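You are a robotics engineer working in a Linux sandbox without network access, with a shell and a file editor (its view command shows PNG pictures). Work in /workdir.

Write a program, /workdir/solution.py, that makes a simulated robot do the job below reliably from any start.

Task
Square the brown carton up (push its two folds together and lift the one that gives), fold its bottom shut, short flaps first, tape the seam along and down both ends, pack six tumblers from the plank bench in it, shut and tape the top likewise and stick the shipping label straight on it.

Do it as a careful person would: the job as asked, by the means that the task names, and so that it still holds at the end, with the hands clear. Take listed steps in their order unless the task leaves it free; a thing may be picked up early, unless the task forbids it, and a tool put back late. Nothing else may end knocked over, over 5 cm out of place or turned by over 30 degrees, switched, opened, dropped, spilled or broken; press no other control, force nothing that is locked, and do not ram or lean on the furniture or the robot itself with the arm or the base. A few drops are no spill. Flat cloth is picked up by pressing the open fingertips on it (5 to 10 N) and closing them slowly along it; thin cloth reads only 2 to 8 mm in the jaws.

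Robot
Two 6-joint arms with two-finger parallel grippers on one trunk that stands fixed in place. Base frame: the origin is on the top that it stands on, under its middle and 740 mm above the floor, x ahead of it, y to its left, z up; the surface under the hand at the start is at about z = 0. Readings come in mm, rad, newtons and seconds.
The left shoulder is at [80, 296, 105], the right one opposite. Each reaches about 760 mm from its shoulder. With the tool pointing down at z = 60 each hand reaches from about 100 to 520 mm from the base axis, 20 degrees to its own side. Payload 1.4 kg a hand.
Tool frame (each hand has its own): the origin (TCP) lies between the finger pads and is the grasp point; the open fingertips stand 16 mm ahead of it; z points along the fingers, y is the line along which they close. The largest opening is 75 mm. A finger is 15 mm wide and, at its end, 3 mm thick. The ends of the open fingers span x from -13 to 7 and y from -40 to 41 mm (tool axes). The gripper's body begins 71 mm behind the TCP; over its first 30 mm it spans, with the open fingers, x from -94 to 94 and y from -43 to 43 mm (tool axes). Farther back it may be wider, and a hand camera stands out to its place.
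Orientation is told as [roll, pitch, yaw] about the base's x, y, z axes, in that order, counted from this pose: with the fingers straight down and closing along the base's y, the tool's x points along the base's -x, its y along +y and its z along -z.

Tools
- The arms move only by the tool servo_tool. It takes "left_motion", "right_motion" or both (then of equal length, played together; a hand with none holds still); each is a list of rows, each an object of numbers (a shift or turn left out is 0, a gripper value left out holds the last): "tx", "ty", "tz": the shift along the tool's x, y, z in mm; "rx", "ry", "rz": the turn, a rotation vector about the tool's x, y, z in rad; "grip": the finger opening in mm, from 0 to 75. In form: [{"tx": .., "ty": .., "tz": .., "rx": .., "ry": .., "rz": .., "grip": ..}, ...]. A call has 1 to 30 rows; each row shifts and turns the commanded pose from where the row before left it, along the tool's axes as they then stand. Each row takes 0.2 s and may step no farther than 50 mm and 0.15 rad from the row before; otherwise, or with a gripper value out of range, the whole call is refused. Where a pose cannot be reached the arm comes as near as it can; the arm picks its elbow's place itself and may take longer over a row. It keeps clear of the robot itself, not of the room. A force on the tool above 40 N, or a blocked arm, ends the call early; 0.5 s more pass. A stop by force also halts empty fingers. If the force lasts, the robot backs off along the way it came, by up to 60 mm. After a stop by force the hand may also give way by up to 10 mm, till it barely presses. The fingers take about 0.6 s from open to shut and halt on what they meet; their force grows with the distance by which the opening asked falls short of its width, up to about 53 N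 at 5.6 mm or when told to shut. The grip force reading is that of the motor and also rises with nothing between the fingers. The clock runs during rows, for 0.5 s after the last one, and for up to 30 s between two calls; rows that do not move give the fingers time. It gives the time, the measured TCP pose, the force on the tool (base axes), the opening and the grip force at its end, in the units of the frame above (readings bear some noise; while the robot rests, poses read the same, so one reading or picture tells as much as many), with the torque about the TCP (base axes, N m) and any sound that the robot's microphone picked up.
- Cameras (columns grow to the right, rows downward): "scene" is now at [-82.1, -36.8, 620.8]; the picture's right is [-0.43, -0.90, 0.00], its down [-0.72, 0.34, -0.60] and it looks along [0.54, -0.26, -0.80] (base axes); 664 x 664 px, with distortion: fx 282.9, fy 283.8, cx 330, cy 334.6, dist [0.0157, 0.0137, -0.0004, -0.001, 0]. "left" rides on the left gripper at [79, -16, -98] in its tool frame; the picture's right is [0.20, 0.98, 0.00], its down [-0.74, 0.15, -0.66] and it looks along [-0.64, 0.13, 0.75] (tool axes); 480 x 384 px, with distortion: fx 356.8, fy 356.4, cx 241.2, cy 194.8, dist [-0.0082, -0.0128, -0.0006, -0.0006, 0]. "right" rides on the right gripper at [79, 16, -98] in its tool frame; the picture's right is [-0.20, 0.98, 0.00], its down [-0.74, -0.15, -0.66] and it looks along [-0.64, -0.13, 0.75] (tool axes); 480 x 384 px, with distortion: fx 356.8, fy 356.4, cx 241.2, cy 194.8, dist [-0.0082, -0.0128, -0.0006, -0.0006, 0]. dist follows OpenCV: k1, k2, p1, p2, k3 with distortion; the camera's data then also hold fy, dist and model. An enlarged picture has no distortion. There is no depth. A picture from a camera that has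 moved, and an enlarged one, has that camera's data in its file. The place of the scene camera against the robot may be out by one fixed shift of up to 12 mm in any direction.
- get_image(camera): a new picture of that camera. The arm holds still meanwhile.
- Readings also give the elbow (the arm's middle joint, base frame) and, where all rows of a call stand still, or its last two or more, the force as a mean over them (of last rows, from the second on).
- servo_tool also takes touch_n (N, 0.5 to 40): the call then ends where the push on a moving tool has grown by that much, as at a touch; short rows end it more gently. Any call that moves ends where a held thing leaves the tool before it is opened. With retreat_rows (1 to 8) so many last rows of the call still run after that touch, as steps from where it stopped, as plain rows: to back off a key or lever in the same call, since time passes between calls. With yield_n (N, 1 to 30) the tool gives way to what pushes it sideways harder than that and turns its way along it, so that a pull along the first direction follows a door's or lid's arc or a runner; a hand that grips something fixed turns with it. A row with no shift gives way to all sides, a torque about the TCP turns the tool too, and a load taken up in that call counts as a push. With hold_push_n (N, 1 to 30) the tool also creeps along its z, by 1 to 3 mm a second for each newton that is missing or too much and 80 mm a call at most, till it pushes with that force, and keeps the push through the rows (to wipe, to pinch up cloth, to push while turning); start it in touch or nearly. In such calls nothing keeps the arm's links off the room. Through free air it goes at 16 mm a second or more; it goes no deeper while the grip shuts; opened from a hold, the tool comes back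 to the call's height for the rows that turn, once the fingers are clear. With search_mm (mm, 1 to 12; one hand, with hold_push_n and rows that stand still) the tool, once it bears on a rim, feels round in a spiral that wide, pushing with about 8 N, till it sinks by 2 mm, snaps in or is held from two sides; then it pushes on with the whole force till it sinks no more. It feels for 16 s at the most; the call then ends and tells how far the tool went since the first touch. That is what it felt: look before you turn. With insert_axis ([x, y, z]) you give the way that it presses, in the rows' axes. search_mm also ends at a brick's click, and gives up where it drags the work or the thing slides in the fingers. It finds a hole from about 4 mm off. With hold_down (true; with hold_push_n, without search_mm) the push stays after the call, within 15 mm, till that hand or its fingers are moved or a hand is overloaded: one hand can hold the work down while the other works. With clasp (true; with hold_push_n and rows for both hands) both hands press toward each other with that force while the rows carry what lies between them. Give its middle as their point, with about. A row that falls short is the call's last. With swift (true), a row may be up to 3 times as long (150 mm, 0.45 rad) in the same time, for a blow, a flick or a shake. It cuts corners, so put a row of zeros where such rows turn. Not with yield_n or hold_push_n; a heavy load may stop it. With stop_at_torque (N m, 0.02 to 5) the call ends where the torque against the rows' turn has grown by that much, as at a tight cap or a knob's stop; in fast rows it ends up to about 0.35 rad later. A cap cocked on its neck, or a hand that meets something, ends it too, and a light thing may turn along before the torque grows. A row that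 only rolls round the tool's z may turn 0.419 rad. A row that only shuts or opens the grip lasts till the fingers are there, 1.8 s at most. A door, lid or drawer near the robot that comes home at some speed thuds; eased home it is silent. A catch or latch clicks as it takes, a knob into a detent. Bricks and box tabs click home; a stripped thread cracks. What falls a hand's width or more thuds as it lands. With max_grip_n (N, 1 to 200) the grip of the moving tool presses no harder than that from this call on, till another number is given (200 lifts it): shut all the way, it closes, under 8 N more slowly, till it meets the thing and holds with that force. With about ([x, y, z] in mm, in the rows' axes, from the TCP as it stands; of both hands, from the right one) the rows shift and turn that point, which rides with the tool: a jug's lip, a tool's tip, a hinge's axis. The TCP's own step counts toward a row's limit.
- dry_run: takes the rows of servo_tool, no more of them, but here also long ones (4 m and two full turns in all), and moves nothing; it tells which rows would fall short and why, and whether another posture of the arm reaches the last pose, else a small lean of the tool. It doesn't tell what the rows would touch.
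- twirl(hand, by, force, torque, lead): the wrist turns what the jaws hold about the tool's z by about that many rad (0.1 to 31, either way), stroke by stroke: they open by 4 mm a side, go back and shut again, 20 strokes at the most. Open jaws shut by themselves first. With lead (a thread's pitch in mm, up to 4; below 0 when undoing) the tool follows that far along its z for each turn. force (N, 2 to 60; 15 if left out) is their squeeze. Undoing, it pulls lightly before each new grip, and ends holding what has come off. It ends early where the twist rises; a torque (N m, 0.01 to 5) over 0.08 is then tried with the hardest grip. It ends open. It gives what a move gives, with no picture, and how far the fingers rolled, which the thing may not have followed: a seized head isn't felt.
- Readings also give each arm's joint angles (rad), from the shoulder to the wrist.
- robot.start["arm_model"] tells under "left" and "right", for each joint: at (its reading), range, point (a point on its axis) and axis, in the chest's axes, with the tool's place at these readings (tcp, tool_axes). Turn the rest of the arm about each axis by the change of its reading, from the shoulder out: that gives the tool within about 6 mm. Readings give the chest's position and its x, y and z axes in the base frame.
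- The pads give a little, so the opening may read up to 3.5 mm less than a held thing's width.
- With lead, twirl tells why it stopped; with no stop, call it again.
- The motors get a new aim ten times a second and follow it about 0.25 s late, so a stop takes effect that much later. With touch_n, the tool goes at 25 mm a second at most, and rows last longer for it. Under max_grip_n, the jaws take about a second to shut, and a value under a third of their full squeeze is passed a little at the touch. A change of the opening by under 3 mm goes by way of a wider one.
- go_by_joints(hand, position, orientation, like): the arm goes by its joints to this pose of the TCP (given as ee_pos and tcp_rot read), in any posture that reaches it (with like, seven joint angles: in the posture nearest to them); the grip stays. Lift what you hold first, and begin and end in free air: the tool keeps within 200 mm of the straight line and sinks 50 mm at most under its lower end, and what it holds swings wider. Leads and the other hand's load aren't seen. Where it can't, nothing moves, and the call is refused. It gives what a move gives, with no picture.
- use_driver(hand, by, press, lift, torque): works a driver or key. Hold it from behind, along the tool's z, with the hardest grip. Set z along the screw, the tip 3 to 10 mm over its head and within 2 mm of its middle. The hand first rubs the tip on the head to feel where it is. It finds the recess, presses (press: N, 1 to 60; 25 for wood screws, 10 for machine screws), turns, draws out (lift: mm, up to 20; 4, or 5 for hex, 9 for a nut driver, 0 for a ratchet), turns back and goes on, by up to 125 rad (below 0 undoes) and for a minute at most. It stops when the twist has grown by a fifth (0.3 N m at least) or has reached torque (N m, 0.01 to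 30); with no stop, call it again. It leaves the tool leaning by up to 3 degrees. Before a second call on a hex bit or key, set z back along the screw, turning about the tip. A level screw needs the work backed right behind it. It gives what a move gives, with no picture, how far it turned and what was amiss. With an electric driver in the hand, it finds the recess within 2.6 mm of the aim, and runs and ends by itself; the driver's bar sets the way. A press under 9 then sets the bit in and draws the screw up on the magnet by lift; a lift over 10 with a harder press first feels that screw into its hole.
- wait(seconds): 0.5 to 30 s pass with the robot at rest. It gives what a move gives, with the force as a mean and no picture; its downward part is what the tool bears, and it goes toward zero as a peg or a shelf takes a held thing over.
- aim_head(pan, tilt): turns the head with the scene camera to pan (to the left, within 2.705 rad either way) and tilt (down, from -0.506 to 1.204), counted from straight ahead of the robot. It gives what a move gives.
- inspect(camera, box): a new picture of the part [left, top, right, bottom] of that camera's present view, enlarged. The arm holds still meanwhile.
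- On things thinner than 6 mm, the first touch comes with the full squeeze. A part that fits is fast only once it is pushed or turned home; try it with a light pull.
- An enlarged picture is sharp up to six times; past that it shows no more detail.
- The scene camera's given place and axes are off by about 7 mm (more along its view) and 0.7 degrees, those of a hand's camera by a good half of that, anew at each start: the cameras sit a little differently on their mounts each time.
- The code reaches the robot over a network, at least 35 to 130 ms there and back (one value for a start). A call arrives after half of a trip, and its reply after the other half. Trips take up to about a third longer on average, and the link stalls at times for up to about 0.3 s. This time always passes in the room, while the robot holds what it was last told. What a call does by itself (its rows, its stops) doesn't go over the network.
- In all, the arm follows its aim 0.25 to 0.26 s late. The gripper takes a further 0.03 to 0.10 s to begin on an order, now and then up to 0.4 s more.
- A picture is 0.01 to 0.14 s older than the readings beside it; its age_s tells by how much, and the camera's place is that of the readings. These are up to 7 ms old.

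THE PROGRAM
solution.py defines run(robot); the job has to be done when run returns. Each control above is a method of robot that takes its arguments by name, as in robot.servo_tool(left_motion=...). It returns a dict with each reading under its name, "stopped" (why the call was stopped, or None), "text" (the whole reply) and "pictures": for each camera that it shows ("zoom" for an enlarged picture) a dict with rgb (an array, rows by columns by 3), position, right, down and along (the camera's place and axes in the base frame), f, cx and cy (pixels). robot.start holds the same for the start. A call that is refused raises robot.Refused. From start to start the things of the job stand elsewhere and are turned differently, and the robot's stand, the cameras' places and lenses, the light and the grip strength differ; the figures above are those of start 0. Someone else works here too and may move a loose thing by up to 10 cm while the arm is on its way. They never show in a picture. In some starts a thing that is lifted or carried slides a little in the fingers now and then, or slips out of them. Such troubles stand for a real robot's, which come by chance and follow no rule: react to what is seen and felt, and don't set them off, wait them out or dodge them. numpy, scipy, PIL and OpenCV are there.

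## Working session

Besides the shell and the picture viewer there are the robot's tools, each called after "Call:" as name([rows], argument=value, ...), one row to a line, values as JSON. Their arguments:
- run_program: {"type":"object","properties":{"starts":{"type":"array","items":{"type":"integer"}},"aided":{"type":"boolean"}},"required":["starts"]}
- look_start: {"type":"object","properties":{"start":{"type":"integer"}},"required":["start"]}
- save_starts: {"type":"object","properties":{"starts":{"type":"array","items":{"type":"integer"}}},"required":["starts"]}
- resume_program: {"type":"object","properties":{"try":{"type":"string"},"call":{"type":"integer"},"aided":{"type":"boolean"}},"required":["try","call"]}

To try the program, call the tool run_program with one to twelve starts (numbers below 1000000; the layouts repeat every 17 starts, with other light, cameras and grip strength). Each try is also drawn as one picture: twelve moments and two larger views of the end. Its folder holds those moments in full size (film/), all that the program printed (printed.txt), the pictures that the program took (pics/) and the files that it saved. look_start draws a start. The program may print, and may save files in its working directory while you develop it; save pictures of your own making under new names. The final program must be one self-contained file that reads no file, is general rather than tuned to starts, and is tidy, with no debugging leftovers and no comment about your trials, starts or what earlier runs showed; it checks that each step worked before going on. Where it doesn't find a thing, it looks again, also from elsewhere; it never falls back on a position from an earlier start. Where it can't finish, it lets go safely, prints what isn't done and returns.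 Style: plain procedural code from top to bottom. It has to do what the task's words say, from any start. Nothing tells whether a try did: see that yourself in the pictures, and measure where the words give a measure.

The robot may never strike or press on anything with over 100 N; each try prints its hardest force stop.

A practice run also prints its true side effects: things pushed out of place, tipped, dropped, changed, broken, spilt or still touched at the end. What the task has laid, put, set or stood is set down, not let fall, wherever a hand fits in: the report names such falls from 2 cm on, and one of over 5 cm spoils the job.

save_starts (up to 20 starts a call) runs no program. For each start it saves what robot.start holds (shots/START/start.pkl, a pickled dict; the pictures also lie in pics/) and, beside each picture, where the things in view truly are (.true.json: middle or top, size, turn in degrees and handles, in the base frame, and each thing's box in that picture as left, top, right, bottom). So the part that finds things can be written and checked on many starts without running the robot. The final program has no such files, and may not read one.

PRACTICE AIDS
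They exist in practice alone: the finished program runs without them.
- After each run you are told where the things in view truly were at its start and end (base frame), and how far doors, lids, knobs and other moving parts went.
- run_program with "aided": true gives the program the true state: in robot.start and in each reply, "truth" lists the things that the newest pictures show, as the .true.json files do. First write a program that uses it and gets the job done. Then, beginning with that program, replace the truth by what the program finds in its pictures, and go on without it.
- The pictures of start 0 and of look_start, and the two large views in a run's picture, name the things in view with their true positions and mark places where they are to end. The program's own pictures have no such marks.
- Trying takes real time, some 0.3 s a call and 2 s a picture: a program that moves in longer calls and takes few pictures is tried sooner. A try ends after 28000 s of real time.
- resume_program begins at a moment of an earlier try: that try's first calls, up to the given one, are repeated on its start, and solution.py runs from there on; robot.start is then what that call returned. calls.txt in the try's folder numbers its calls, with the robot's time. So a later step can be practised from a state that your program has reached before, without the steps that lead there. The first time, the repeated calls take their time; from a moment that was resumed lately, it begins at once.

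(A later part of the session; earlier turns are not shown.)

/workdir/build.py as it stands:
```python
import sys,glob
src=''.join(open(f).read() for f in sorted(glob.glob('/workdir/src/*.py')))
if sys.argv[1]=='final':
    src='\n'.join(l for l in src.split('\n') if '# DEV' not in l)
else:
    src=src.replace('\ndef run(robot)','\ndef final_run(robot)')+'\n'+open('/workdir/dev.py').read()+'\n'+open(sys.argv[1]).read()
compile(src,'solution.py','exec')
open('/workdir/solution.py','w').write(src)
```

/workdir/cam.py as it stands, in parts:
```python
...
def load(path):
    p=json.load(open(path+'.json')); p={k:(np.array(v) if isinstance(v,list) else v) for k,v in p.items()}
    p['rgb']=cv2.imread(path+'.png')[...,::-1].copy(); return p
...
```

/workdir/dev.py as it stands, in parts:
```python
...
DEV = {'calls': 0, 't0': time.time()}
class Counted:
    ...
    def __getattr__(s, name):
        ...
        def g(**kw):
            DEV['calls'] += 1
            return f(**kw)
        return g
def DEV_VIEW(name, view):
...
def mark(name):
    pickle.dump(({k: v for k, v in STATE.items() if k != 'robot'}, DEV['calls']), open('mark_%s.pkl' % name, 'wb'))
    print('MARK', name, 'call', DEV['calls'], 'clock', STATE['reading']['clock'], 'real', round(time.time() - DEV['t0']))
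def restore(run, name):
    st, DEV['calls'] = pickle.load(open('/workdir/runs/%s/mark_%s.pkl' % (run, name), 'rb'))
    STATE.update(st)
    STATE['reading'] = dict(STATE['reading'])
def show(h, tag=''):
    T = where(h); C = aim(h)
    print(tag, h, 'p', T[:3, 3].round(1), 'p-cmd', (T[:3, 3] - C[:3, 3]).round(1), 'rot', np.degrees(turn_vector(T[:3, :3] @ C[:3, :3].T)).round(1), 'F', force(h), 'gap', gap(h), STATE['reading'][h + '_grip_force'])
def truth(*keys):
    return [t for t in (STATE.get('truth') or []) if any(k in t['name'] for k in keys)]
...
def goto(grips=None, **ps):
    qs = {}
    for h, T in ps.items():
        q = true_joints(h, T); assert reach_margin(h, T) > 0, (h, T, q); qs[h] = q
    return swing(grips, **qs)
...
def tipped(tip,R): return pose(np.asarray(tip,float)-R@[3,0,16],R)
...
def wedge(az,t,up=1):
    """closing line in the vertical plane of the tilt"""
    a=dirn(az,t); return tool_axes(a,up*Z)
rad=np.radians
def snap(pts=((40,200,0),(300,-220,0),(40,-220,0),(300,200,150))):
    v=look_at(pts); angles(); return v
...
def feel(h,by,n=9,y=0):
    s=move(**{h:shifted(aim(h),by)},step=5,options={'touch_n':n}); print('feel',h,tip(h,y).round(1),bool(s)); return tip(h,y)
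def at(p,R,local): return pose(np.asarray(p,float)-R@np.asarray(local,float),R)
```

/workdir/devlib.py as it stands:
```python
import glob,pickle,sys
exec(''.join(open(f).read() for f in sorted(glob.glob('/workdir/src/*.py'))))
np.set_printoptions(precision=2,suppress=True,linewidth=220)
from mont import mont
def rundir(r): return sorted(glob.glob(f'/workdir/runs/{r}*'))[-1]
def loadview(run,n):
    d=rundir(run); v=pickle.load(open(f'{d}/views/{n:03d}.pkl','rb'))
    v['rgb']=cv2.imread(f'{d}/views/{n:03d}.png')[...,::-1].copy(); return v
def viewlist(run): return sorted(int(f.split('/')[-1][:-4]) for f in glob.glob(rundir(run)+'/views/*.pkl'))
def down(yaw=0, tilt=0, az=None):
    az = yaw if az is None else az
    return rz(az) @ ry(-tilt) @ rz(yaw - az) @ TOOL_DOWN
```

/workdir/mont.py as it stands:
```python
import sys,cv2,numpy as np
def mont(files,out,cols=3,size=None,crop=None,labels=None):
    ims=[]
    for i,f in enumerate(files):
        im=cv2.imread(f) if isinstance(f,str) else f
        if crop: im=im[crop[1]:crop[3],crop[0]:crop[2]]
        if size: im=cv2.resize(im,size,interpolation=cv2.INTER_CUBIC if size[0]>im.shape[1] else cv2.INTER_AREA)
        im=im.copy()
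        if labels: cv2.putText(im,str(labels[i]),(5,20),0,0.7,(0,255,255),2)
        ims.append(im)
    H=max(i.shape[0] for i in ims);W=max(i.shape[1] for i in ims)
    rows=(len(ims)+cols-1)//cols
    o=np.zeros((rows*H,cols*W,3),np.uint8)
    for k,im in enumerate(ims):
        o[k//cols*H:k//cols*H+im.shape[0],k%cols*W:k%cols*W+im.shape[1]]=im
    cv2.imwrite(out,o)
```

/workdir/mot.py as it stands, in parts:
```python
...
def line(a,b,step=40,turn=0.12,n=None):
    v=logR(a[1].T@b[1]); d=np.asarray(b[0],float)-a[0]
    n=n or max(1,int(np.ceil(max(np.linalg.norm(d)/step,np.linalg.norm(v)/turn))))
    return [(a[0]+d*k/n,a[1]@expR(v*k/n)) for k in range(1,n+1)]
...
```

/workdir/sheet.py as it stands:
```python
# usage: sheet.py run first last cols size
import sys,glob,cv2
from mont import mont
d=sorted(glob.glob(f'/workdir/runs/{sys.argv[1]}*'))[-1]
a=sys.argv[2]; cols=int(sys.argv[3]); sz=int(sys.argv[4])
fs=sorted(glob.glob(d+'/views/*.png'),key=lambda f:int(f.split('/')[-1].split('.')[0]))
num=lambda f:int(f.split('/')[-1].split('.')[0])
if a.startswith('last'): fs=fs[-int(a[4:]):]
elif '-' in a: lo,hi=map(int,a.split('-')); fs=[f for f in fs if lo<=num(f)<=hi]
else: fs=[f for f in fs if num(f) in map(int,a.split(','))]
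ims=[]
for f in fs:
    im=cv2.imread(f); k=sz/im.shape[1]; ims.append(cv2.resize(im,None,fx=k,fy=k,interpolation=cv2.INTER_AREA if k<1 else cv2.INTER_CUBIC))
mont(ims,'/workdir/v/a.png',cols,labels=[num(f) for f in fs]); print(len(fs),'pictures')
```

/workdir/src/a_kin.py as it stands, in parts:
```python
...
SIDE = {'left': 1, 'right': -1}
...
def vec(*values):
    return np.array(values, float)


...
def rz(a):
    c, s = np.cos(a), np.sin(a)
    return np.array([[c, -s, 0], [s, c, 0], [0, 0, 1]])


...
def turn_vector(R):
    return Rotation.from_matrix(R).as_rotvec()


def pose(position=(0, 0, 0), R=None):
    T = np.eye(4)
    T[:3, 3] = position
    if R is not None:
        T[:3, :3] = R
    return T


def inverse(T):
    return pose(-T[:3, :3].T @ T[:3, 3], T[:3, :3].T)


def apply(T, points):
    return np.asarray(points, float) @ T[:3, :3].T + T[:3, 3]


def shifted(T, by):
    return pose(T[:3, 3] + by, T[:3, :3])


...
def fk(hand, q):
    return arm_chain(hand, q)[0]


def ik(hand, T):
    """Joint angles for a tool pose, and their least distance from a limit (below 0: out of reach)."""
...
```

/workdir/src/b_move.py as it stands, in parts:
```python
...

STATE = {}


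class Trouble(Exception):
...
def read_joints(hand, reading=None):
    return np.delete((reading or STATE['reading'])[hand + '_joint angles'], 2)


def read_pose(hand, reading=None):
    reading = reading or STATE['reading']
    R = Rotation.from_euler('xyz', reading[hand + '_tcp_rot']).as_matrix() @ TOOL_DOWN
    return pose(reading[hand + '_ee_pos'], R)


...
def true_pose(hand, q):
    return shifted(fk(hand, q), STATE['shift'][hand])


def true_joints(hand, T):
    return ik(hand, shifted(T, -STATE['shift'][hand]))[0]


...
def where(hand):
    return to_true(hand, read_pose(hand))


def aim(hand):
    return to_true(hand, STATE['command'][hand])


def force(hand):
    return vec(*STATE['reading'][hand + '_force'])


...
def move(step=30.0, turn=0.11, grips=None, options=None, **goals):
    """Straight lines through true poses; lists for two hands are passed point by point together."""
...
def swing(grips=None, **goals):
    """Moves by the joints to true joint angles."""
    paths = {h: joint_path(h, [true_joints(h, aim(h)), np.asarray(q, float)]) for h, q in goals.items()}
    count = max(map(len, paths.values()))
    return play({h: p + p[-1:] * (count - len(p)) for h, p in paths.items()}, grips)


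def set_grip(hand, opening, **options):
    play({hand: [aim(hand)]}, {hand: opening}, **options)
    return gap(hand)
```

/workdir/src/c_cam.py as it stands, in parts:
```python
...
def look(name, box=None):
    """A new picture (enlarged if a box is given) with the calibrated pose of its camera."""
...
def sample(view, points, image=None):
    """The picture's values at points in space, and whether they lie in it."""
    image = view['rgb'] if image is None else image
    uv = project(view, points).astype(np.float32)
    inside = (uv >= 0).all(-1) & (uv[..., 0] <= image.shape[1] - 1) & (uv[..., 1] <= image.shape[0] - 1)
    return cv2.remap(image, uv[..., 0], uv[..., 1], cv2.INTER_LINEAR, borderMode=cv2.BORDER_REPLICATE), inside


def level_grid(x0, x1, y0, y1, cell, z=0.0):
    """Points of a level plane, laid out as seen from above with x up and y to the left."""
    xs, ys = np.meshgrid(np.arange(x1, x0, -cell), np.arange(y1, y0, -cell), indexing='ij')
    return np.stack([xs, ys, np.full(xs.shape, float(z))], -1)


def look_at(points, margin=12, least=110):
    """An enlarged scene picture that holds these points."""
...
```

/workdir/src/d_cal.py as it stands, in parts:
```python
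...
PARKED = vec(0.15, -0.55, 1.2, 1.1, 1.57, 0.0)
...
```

View /workdir/v/a.png

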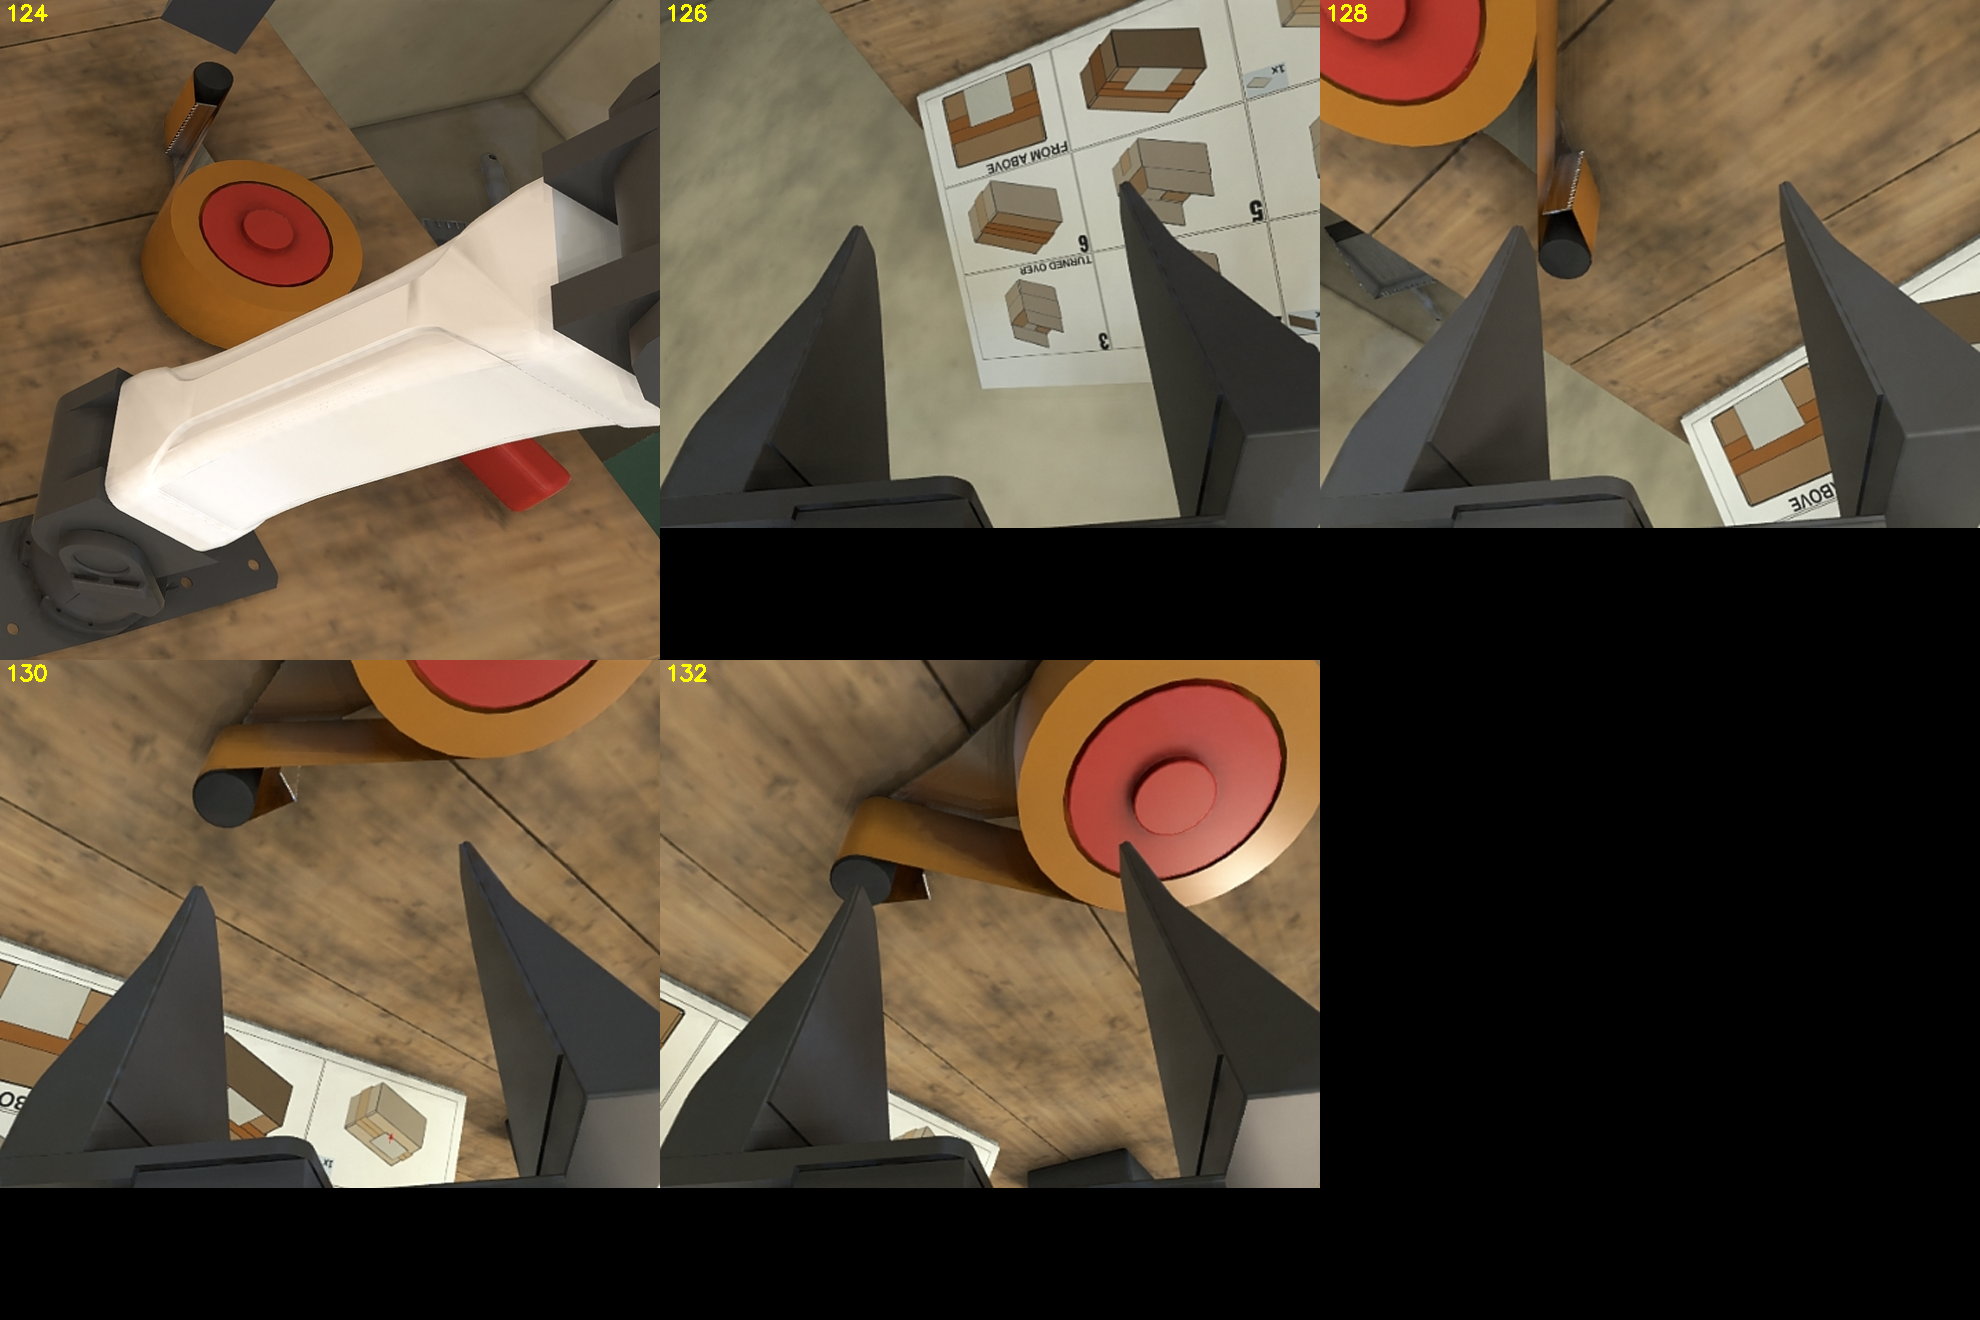

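```bash
cd /workdir
cat > t.py <<'E'
from devlib import *
ims=[]
for run,n,z in (('019',124,54),('019',130,54),('019',132,54),('009',99,44)):
    v=loadview(run,n)
    g=level_grid(10,350,-620,-380,0.45,z)
    im,ins=sample(v,g); im=im[...,::-1].copy(); im[~ins]=0
    im=(255*(im/255.)**0.7).astype(np.uint8)
    for x in range(20,350,20):
        r=int((350-x)/0.45); cv2.line(im,(0,r),(im.shape[1],r),(0,200,200),1); cv2.putText(im,str(x),(2,r-2),0,0.45,(255,0,0),1)
    for y in range(-600,-380,20):
        c=int((-380-y)/0.45); cv2.line(im,(c,0),(c,im.shape[0]),(0,200,200),1); cv2.putText(im,str(y),(c+2,12),0,0.4,(255,0,0),1)
    ims.append(im)
mont(ims,'v/a.png',4)
E
python3 t.py; grep -n "" runs/018_start2/calls.txt | sed -n 101,112p | cut -c1-200
```

```text
101:101 186.0 s servo_tool
102:102 187.2 s servo_tool
103:103 188.8 s servo_tool
104:104 190.9 s servo_tool
105:105 191.9 s servo_tool
106:106 195.5 s servo_tool
107:107 195.5 s inspect
108:108 200.8 s servo_tool
109:109 200.9 s inspect
110:110 202.2 s servo_tool
111:111 202.2 s inspect
112:112 203.5 s servo_tool
```

View /workdir/v/a.png

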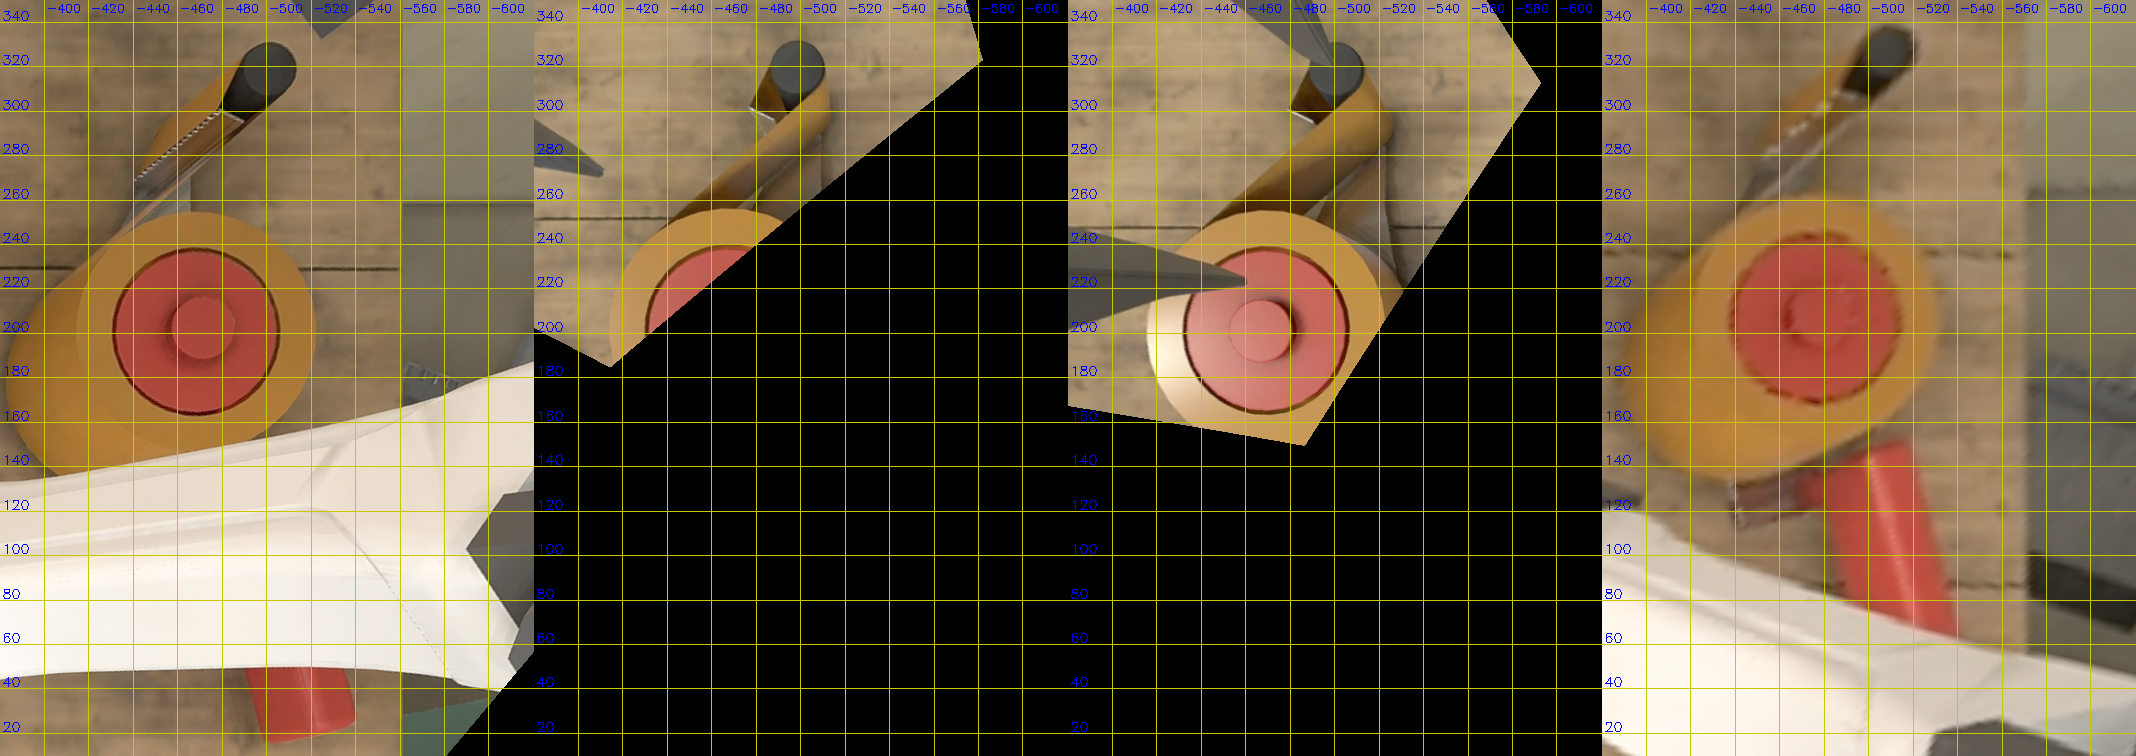

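```bash
cd /workdir
python3 - <<'E'
s=open('dev.py').read()
s=s.replace("            return f(**kw)\n","""            r = f(**kw)
            if name == 'servo_tool':
                with open('log.pkl', 'ab') as o: pickle.dump((DEV['calls'], dict(STATE['command']), {k: v for k, v in r.items() if k != 'pictures'}), o)
            return r
""")
open('dev.py','w').write(s)
s=open('src/b_move.py').read()
s=s.replace('''def force(hand):''','''def jacobian(hand, q, point):
    """How a point of the tool shifts (mm) and how the tool turns for each joint."""
    T = fk(hand, q)
    others = [fk(hand, q + 1e-4 * step) for step in np.eye(6)]
    return np.array([np.r_[apply(U, point) - apply(T, point), turn_vector(U[:3, :3] @ T[:3, :3].T)]
                     for U in others]).T / 1e-4


def pushing(hand, T, push, point=(3, 0, 16)):
    """The pose to ask for so that the soft arm, held at T, pushes with that force (N) at a point of the tool."""
    q = true_joints(hand, T)
    return true_pose(hand, q + 1e-3 * jacobian(hand, q, point)[:3].T @ np.asarray(push, float) / STIFFNESS)


def force(hand):''')
s=s.replace("STATE = {}\n","STATE = {}\nSTIFFNESS = vec(80, 80, 80, 15, 15, 15)\n")
open('src/b_move.py','w').write(s)
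E
cat > e.py <<'E'
def experiment():
    restore('009_start2','dragged')
    RL=wedge(rad(-78),0.8,-1); RR=wedge(rad(90),0.35,1); F=(3,-25,16)
    x=192
    goto({'left':0,'right':50},left=tipped((x,156,60),RL),right=at((x,-198,60),RR,F))
    move(left=tipped((x,156,20),RL),right=at((x,-198,20),RR,F),step=15)
    zl=feel('left',-35*Z)[2]; zr=feel('right',-35*Z,y=-25)[2]
    move(left=pushing('left',tipped((x,156,zl),RL),(0,0,-5)),right=at((x,-198,zr+2),RR,F),step=3)
    arc=lambda a,fy,fz,dz=0: pushing('right',at(vec(x,-48-140*np.cos(rad(a)),140*np.sin(rad(a))+dz),RR,F),(0,fy,fz),F)
    def go(*ap,step=8):
        move(right=[arc(*p) for p in ap],step=step); snap(); show('right')
    go((0,3,0,zr+2),(0,14,1,zr+2),(5,18,2))
    go((10,18,2,-2),(15,15,1,-4))
    go((20,12,1,-5),(30,10,0,-6),(45,8,0,-8))
    go((60,7,-1,-10),(75,6,-2,-10),(90,6,-4,-10),(100,4,-8,-10))
    move(left=shifted(aim('left'),vec(0,40,30))); move(left=shifted(aim('left'),vec(30,0,60))); swing(left=PARKED); snap()
    go((110,3,-8,-10),(120,2,-8,-10),(135,3,-12,-10))
    go((120,0,-4,-10),(105,0,-2,-10),(90,0,0,-5),(85,-2,2,20))
    swing(right=PARKED); snap()
E
python3 build.py e.py
```

```text
(no output)
```

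Call:
resume_program(try="009_start2", call=100, aided=true)

```text
start 2: the program ran to its end; ended at 221 s after 23 calls; force stops 0; side effects: none; picture: runs/020_start2/film.png
truly, at the start (base frame, mm): tumbler middle [269.0, 6.0, 29.0], turned -106.0 degrees; brown carton inside top [144.0, -153.0, 74.0], turned -86.0 degrees; tumbler middle [337.0, 95.0, 29.0], turned -98.0 degrees; tumbler middle [184.0, 84.0, 29.0], turned -82.0 degrees; tumbler middle [309.0, 208.0, 29.0], turned -109.0 degrees; tumbler middle [212.0, 179.0, 29.0], turned -66.0 degrees; tumbler middle [186.0, 9.0, 29.0], turned -96.0 degrees; shipping label middle [384.0, -43.0, 75.0], turned -92.0 degrees; brown carton back top flap middle [275.0, -283.0, 11.0], turned to 0.0 degrees (shut 90.0, open 0.0); carton leaflet middle [591.0, -367.0, 133.0], turned -81.0 degrees; brown carton back wall middle [194.0, -289.0, 11.0], turned to 178.0 degrees (shut 90.0, open 0.0); brown carton front top flap middle [264.0, -143.0, 2.0], turned to 0.0 degrees (shut 90.0, open 0.0); brown carton left top flap middle [258.0, -114.0, 8.0], turned to 0.0 degrees (shut 90.0, open 0.0); label feeder middle [417.0, -45.0, 38.0], turned -92.0 degrees; red tape gun middle [173.0, -487.0, 29.0], turned 15.0 degrees; brown carton left wall middle [181.0, -120.0, 8.0], turned to 2.0 degrees (shut 90.0, open 0.0)
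truly, at the end (base frame, mm): tumbler middle [378.0, 433.0, 29.0], turned -65.0 degrees; tumbler middle [301.0, 434.0, 29.0], turned 2.0 degrees; tumbler middle [217.0, 434.0, 29.0], turned -21.0 degrees; tumbler middle [379.0, 356.0, 29.0], turned -12.0 degrees; tumbler middle [300.0, 357.0, 29.0], turned -37.0 degrees; tumbler middle [381.0, 277.0, 29.0], turned -33.0 degrees; shipping label middle [384.0, -43.0, 75.0], turned -92.0 degrees; brown carton back top flap middle [259.0, 19.0, 145.0], turned to 0.0 degrees (shut 90.0, open 0.0); brown carton back wall middle [179.0, 33.0, 145.0], turned to 95.9 degrees (shut 90.0, open 0.0); brown carton left top flap middle [274.0, 126.0, 74.0], turned to 0.8 degrees (shut 90.0, open 0.0); brown carton left wall middle [198.0, 140.0, 74.0], turned to 84.1 degrees (shut 90.0, open 0.0); brown carton back bottom flap middle [99.0, 47.0, 146.0], turned to -1.3 degrees (shut 90.0, open 0.0); brown carton left bottom flap middle [121.0, 152.0, 73.0], turned to 1.4 degrees (shut 90.0, open 0.0); brown carton right top flap middle [239.0, -74.0, 73.0], turned to -0.0 degrees (shut 90.0, open 0.0)
truly, parts that move: brown carton back top flap turns from 90 (shut) to 0 (open) degrees: 0 at the start, 0 to 0 on the way, 0 at the end; brown carton back wall turns from 90 (shut) to 0 (open) degrees: 178 at the start, 45 to 178 on the way, 95.9 at the end; brown carton front top flap turns from 90 (shut) to 0 (open) degrees: 0 at the start, 0 to 2.3 on the way, 1.3 at the end; brown carton left top flap turns from 90 (shut) to 0 (open) degrees: 0 at the start, -1.3 to 0.8 on the way, 0.8 at the end; brown carton left wall turns from 90 (shut) to 0 (open) degrees: 2 at the start, 2 to 106.5 on the way, 84.1 at the end; brown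 carton left bottom flap turns from 90 (shut) to 0 (open) degrees: 0 at the start, -1.2 to 1.4 on the way, 1.4 at the end; brown carton back bottom flap turns from 90 (shut) to 0 (open) degrees: 0 at the start, -1.9 to 2.2 on the way, -1.3 at the end; brown carton right wall turns from 90 (shut) to 0 (open) degrees: 104.6 at the start, 84.2 to 135 on the way, 84.2 at the end
   STOP []
feel left [190.  156.1   7.4] True
   STOP []
feel right [ 191.2 -199.2    0.5] True
   C=([164,54,5.0],-89,2) Ft=0.1 I=([124,56,77.0],-89,None) K=178.0 Kb=0.0 Kt=0.0 L=2.0 Lb=0.0 Lt=0.0
 right p [ 198.7 -161.2   41.8] p-cmd [ -9.6 -36.5 -22.1] rot [-11.8   1.5  -0.9] F [  0.3 -10.9  -2.1] gap 50.8 4.1
   C=([165,56,11.0],-89,5) Ft=0.1 I=([125,61,83.0],-89,None) K=178.0 Kb=0.0 Kt=0.0 L=2.0 Lb=0.0 Lt=0.0
 right p [ 199.7 -158.9   60.8] p-cmd [ -6.2 -31.1 -16.9] rot [-9.7  0.6 -0.6] F [ -2.6 -11.3  -2.2] gap 50.7 3.9
   C=([165,58,26.0],-89,14) Ft=0.1 I=([124,75,96.0],-89,None) K=178.0 Kb=2.2 Kt=0.0 L=2.0 Lb=0.0 Lt=0.0
 right p [ 197.6 -146.8  109.5] p-cmd [ -4.  -39.5 -16.1] rot [-11.5  -0.2  -0.2] F [  0.7 -11.5   0.2] gap 50.8 4.8
   C=([167,54,3.0],-88,1) Ft=0.9 I=([127,52,75.0],-88,None) K=75.4 Kt=0.0 L=104.6 Lt=-1.3 R=104.6 Rt=-0.0
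 right p [197.    1.5 148.8] p-cmd [-0.8  1.4 10. ] rot [ 1.7 -0.5  0.2] F [ 0.3 -2.4  4.7] gap 50.5 1.3
   STOP ["left hand out of reach, approached as far as the arm can: row 1 (row 1: the arm would meet the robot's body; short by 17.0 mm and 0.017 rad)"]
   C=([175,53,2.0],-95,0) Ft=0.9 I=([136,56,74.0],-95,None) K=73.6 Kb=1.4 Kt=0.0 R=106.4 Rb=-1.4 Rt=-0.0
   C=([180,45,3.0],-99,2) Ft=2.3 I=([144,51,77.0],-99,None) K=45.0 Kb=-1.9 Kt=0.0 R=135.0 Rb=-1.3 Rt=-0.0
 right p [205.4  47.1 113.2] p-cmd [ 10.2 -16.2  30.7] rot [ 0.7 -2.  -0.9] F [  1.8 -12.4  13.1] gap 49.9 0.1
   Ft=1.3 I=([142,54,74.0],-100,None) K=95.8 Kb=-1.3 Kt=0.0 L=84.2 Lt=0.8 R=84.2 Rb=-1.3
 right p [194.7 -45.8 181.8] p-cmd [ 1.6  1.4 -2.8] rot [-0.5 -0.1  0.1] F [1.4 3.3 1.1] gap 50.0 0.0
   I=([142,54,74.0],-100,None) K=95.9 Kb=-1.3 Kt=0.0 L=84.1 Lb=1.4 Lt=0.8 Rt=-0.0
MARK end call 123 clock 220.7 real 51
```

```bash
cd /workdir; cat >> devlib.py <<'E'
def logs(run):
    out=[]
    with open(rundir(run)+'/log.pkl','rb') as f:
        while True:
            try: out.append(pickle.load(f))
            except EOFError: return out
E
cat > t.py <<'E'
from devlib import *
A=[];B=[]
for n,cmd,r in logs('020'):
    if r['stopped']: continue
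    for h in SIDE:
        qc=ik(h,cmd[h])[0]; q=ik(h,read_pose(h,r))[0]
        J=jacobian(h,q,(0,0,0)); tau=J[:3].T@r[h+'_force']*1e-3+J[3:].T@r[h+'_torque']
        A.append(q-qc);B.append(tau)
A=np.array(A);B=np.array(B)
for j in range(6):
    k=(A[:,j]@B[:,j])/(A[:,j]@A[:,j]); print(j,k,np.std(B[:,j]-k*A[:,j]),np.abs(B[:,j]).max(), np.median(np.abs(B[:,j])))
E
python3 t.py
```

```text
0 2.012101015380736 0.6676902632700946 2.47749981588314 0.34706515086258527
1 31.653520510491965 0.8218847892340381 5.017505041367812 0.522367783181485
2 14.198803139715366 1.0272009026333029 2.490874521950974 0.840712106853809
3 2.546146431717061 0.46853473184331623 1.4984594062005865 0.3330215708901716
4 8.52959489554795 0.2683865125105719 1.956133425005889 0.24934310976885526
5 0.9929633822654846 0.21209335551312286 0.6174233063630006 0.11125335248057593
```

```bash
cd /workdir; cat > t.py <<'E'
from devlib import *
for n,cmd,r in logs('020'):
    if r['stopped']: continue
    for h in ('right',):
        qc=ik(h,cmd[h])[0]; q=ik(h,read_pose(h,r))[0]
        J=jacobian(h,q,(0,0,0)); tau=J[:3].T@r[h+'_force']*1e-3+J[3:].T@r[h+'_torque']
        print(n,np.degrees(q-qc),tau,np.degrees(read_joints(h,r)-q))
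E
python3 t.py
```

```text
101 [ 0.03 -0.54 -1.09  1.03  0.47  0.25] [-0.08 -0.21 -0.37  0.01 -0.04 -0.02] [ 0.04 -0.02 -0.04  0.06  0.04  0.04]
102 [-0.04 -0.73 -0.46  0.76  0.53  0.35] [ 0.08 -0.4  -0.79 -0.06 -0.25  0.1 ] [-0.01 -0.02 -0.09  0.06 -0.02 -0.07]
105 [ 0.06 -0.04  0.15 -0.35  0.34  0.3 ] [ 0.11  0.25  0.63  0.25  0.05 -0.03] [-0.11 -0.02 -0.05  0.06 -0.06 -0.13]
106 [-1.01  0.4   1.04  5.57 10.05 -2.57] [-1.46  0.67  1.76  0.93  1.96 -0.6 ] [-0.11 -0.01  0.01  0.02 -0.07 -0.09]
108 [-0.99  0.14  0.71  4.62  8.37 -2.48] [-1.15  0.63  2.49  1.5   1.59 -0.6 ] [-0.05 -0.08  0.04 -0.03  0.01 -0.05]
110 [-1.19  0.07  0.55  6.2   9.51 -3.19] [-1.61 -0.06  1.26  1.24  1.73 -0.62] [-0.07 -0.06  0.05  0.07 -0.01 -0.02]
112 [-0.07 -1.17 -0.6   0.15 -0.74 -0.09] [-0.41 -1.49 -1.01  0.19 -0.04 -0.06] [ 0.03 -0.03  0.02 -0.06 -0.01  0.07]
114 [-0.07 -1.11 -0.59  0.11 -0.78 -0.07] [-0.26 -0.56 -0.02  0.37  0.04 -0.09] [ 0.03  0.02  0.01 -0.02  0.03  0.05]
115 [-0.05 -1.06 -0.6   0.09 -0.13 -0.02] [-0.03 -0.81 -0.15  0.4  -0.13 -0.06] [ 0.01 -0.03  0.01  0.   -0.05 -0.01]
116 [-0.03 -1.03 -0.57 -0.05 -0.01  0.04] [-0.1  -0.88 -0.55  0.21 -0.15 -0.01] [-0.02 -0.05 -0.02  0.08 -0.04  0.06]
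118 [-2.09 -4.11 -1.81  4.52  1.02 -1.53] [-2.48 -5.02 -1.81  1.36  0.25 -0.35] [-0.06  0.05  0.02 -0.01 -0.04 -0.05]
120 [ 0.18  0.66 -0.13 -0.21  0.4   0.01] [ 0.06 -0.06 -0.97 -0.84 -0.14  0.17] [-0.07  0.04  0.03 -0.01 -0.1  -0.06]
122 [ 2.55  0.27 -0.02 -0.14  2.34  0.7 ] [-0.41  0.21  0.33  0.24  0.29 -0.06] [-0.23 -0.11  0.16 -0.06 -0.23  0.01]
```

```bash
cd /workdir; sed -i 's/STIFFNESS = vec(80, 80, 80, 15, 15, 15)/STIFFNESS = vec(80, 80, 80, 10.5, 10.5, 10.5)/' src/b_move.py
cat >> dev.py <<'E'
ROLLER=vec(231,-34,0)
def gun_at(p,az,e):
    d=vec(np.cos(az),np.sin(az),0); u=-(np.cos(e)*d+np.sin(e)*Z); w=-np.sin(e)*d+np.cos(e)*Z
    return at(p,np.column_stack([u,w,np.cross(u,w)]),ROLLER)
def wrench(h):
    qc=ik(h,STATE['command'][h])[0]; q=ik(h,read_pose(h))[0]
    return ((q-qc)*STIFFNESS).round(2)
E
cat > e.py <<'E'
def experiment():
    restore('009_start2','dragged')
    G=pose((87,-527,29),rz(rad(15))); grip=pose((25,0,-2),np.diag([1.,-1,-1]))
    T=G@grip
    goto({'right':65},right=shifted(T,90*Z)); move(right=T,step=15); look('right')
    print(set_grip('right',0,max_grip_n=200)); show('right')
    STATE['grip']=inverse(G)@where('right'); print(STATE['grip'].round(2))
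    move(right=shifted(T,110*Z),step=15); show('right'); print(wrench('right')); look('scene'); print(truth('gun'))
    print((where('right')@inverse(STATE['grip'])).round(2))
    mark('lifted')
    swing(right=[-0.4,-0.1,1.3,1.0,1.57,true_joints('right',aim('right'))[5]])
    goto(right=gun_at((260,-60,100),np.pi,rad(50))@STATE['grip']); show('right'); print(wrench('right'))
    look('scene'); print(truth('gun')); print((where('right')@inverse(STATE['grip'])).round(2))
    look_at([[50,0,0],[300,-200,0],[100,-100,350],[300,0,100]]);look('right')
E
python3 build.py e.py
```

```text
(no output)
```

Call:
resume_program(try="009_start2", call=100, aided=true)

```text
start 2: the program ran to its end; ended at 203 s after 11 calls; force stops 0; side effects: tape gun is still touched; picture: runs/021_start2/film.png
truly, at the start (base frame, mm): tumbler middle [269.0, 6.0, 29.0], turned -106.0 degrees; brown carton inside top [144.0, -153.0, 74.0], turned -86.0 degrees; tumbler middle [337.0, 95.0, 29.0], turned -98.0 degrees; tumbler middle [184.0, 84.0, 29.0], turned -82.0 degrees; tumbler middle [309.0, 208.0, 29.0], turned -109.0 degrees; tumbler middle [212.0, 179.0, 29.0], turned -66.0 degrees; tumbler middle [186.0, 9.0, 29.0], turned -96.0 degrees; shipping label middle [384.0, -43.0, 75.0], turned -92.0 degrees; brown carton back top flap middle [275.0, -283.0, 11.0], turned to 0.0 degrees (shut 90.0, open 0.0); carton leaflet middle [591.0, -367.0, 133.0], turned -81.0 degrees; brown carton back wall middle [194.0, -289.0, 11.0], turned to 178.0 degrees (shut 90.0, open 0.0); brown carton front top flap middle [264.0, -143.0, 2.0], turned to 0.0 degrees (shut 90.0, open 0.0); brown carton left top flap middle [258.0, -114.0, 8.0], turned to 0.0 degrees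 (shut 90.0, open 0.0); label feeder middle [417.0, -45.0, 38.0], turned -92.0 degrees; red tape gun middle [173.0, -487.0, 29.0], turned 15.0 degrees; brown carton left wall middle [181.0, -120.0, 8.0], turned to 2.0 degrees (shut 90.0, open 0.0)
truly, at the end (base frame, mm): brown carton middle [162.0, 50.0, 2.0], turned -89.0 degrees; tumbler middle [378.0, 433.0, 29.0], turned -65.0 degrees; brown carton inside top [122.0, 49.0, 74.0], turned -89.0 degrees; tumbler middle [301.0, 434.0, 29.0], turned 2.0 degrees; tumbler middle [217.0, 434.0, 29.0], turned -21.0 degrees; tumbler middle [379.0, 356.0, 29.0], turned -12.0 degrees; tumbler middle [300.0, 357.0, 29.0], turned -37.0 degrees; tumbler middle [381.0, 277.0, 29.0], turned -33.0 degrees; shipping label middle [384.0, -43.0, 75.0], turned -92.0 degrees; red tape gun middle [205.0, -66.0, 196.0], turned -9.0 degrees; brown carton back wall middle [165.0, -90.0, 11.0], turned to 178.0 degrees (shut 90.0, open 0.0); brown carton back bottom flap middle [84.0, -92.0, 11.0], turned to 0.0 degrees (shut 90.0, open 0.0); brown carton back top flap middle [246.0, -88.0, 11.0], turned to 0.0 degrees (shut 90.0, open 0.0); brown carton left wall middle [161.0, 80.0, 8.0], turned to 2.0 degrees (shut 90.0, open 0.0); brown carton front bottom flap middle [81.0, 48.0, 2.0], turned to 0.1 degrees (shut 90.0, open 0.0); brown carton front top flap middle [243.0, 52.0, 2.0], turned to 0.1 degrees (shut 90.0, open 0.0)
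truly, parts that move: brown carton back top flap turns from 90 (shut) to 0 (open) degrees: 0 at the start, 0 to 0 on the way, 0 at the end; brown carton back wall turns from 90 (shut) to 0 (open) degrees: 178 at the start, 178 to 178 on the way, 178 at the end; brown carton front top flap turns from 90 (shut) to 0 (open) degrees: 0 at the start, 0 to 0.1 on the way, 0.1 at the end; brown carton left top flap turns from 90 (shut) to 0 (open) degrees: 0 at the start, 0 to 0 on the way, 0 at the end; brown carton left wall turns from 90 (shut) to 0 (open) degrees: 2 at the start, 2 to 2 on the way, 2 at the end; brown carton back bottom flap turns from 90 (shut) to 0 (open) degrees: 0 at the start, 0 to 0 on the way, 0 at the end; brown carton front bottom flap turns from 90 (shut) to 0 (open) degrees: 0.1 at the start, 0.1 to 0.1 on the way, 0.1 at the end
21.9
 right p [ 110.5 -520.1   28.3] p-cmd [-0.7  0.4  1.3] rot [-0.4 -0.2 -0. ] F [-1.  -0.9  1.4] gap 21.9 56.9
[[ 1.   -0.    0.   24.45]
 [-0.   -1.   -0.01  0.6 ]
 [ 0.    0.01 -1.   -0.71]
 [ 0.    0.    0.    1.  ]]
 right p [ 105.  -522.6  129.7] p-cmd [-6.1 -2.1 -7.3] rot [ 0.   2.  -0.2] F [ 0.9  0.9 -5.2] gap 21.9 57.4
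[-0.17  0.55  1.42 -0.24  0.36  0.01]
[{'name': 'red tape gun', 'centre': [166.0, -492.0, 127.0], 'size': [307.0, 125.0, 58.0], 'yaw': 14.0, 'tilt': 2, 'foot_top_z': [91.0, 163.0], 'handles': [[80.0, -532.0, 130.0]]}]
[[   0.97   -0.26    0.04   81.56]
 [   0.26    0.97   -0.01 -529.45]
 [  -0.03    0.02    1.    131.21]
 [   0.      0.      0.      1.  ]]
MARK lifted call 106 clock 193.8 real 12
 right p [153.7 -59.7 245.9] p-cmd [ -0.1  -0.5 -34.6] rot [-5.7  7.8 -0.7] F [ 3.2 -0.4  0.7] gap 21.9 57.2
[0.11 1.97 1.43 1.01 0.12 0.41]
[{'name': 'red tape gun', 'centre': [205.0, -66.0, 197.0], 'size': [307.0, 125.0, 58.0], 'yaw': -9.0, 'tilt': 84, 'foot_top_z': [31.0, 362.0], 'handles': [[141.0, -60.0, 267.0]]}]
[[  0.53   0.85  -0.01 140.15]
 [ -0.09   0.05  -1.   -58.35]
 [ -0.84   0.53   0.1  266.19]
 [  0.     0.     0.     1.  ]]
MARK end call 111 clock 203.1 real 28
```

```bash
cd /workdir; python3 sheet.py 021 last8 3 560
```

```text
5 pictures
```

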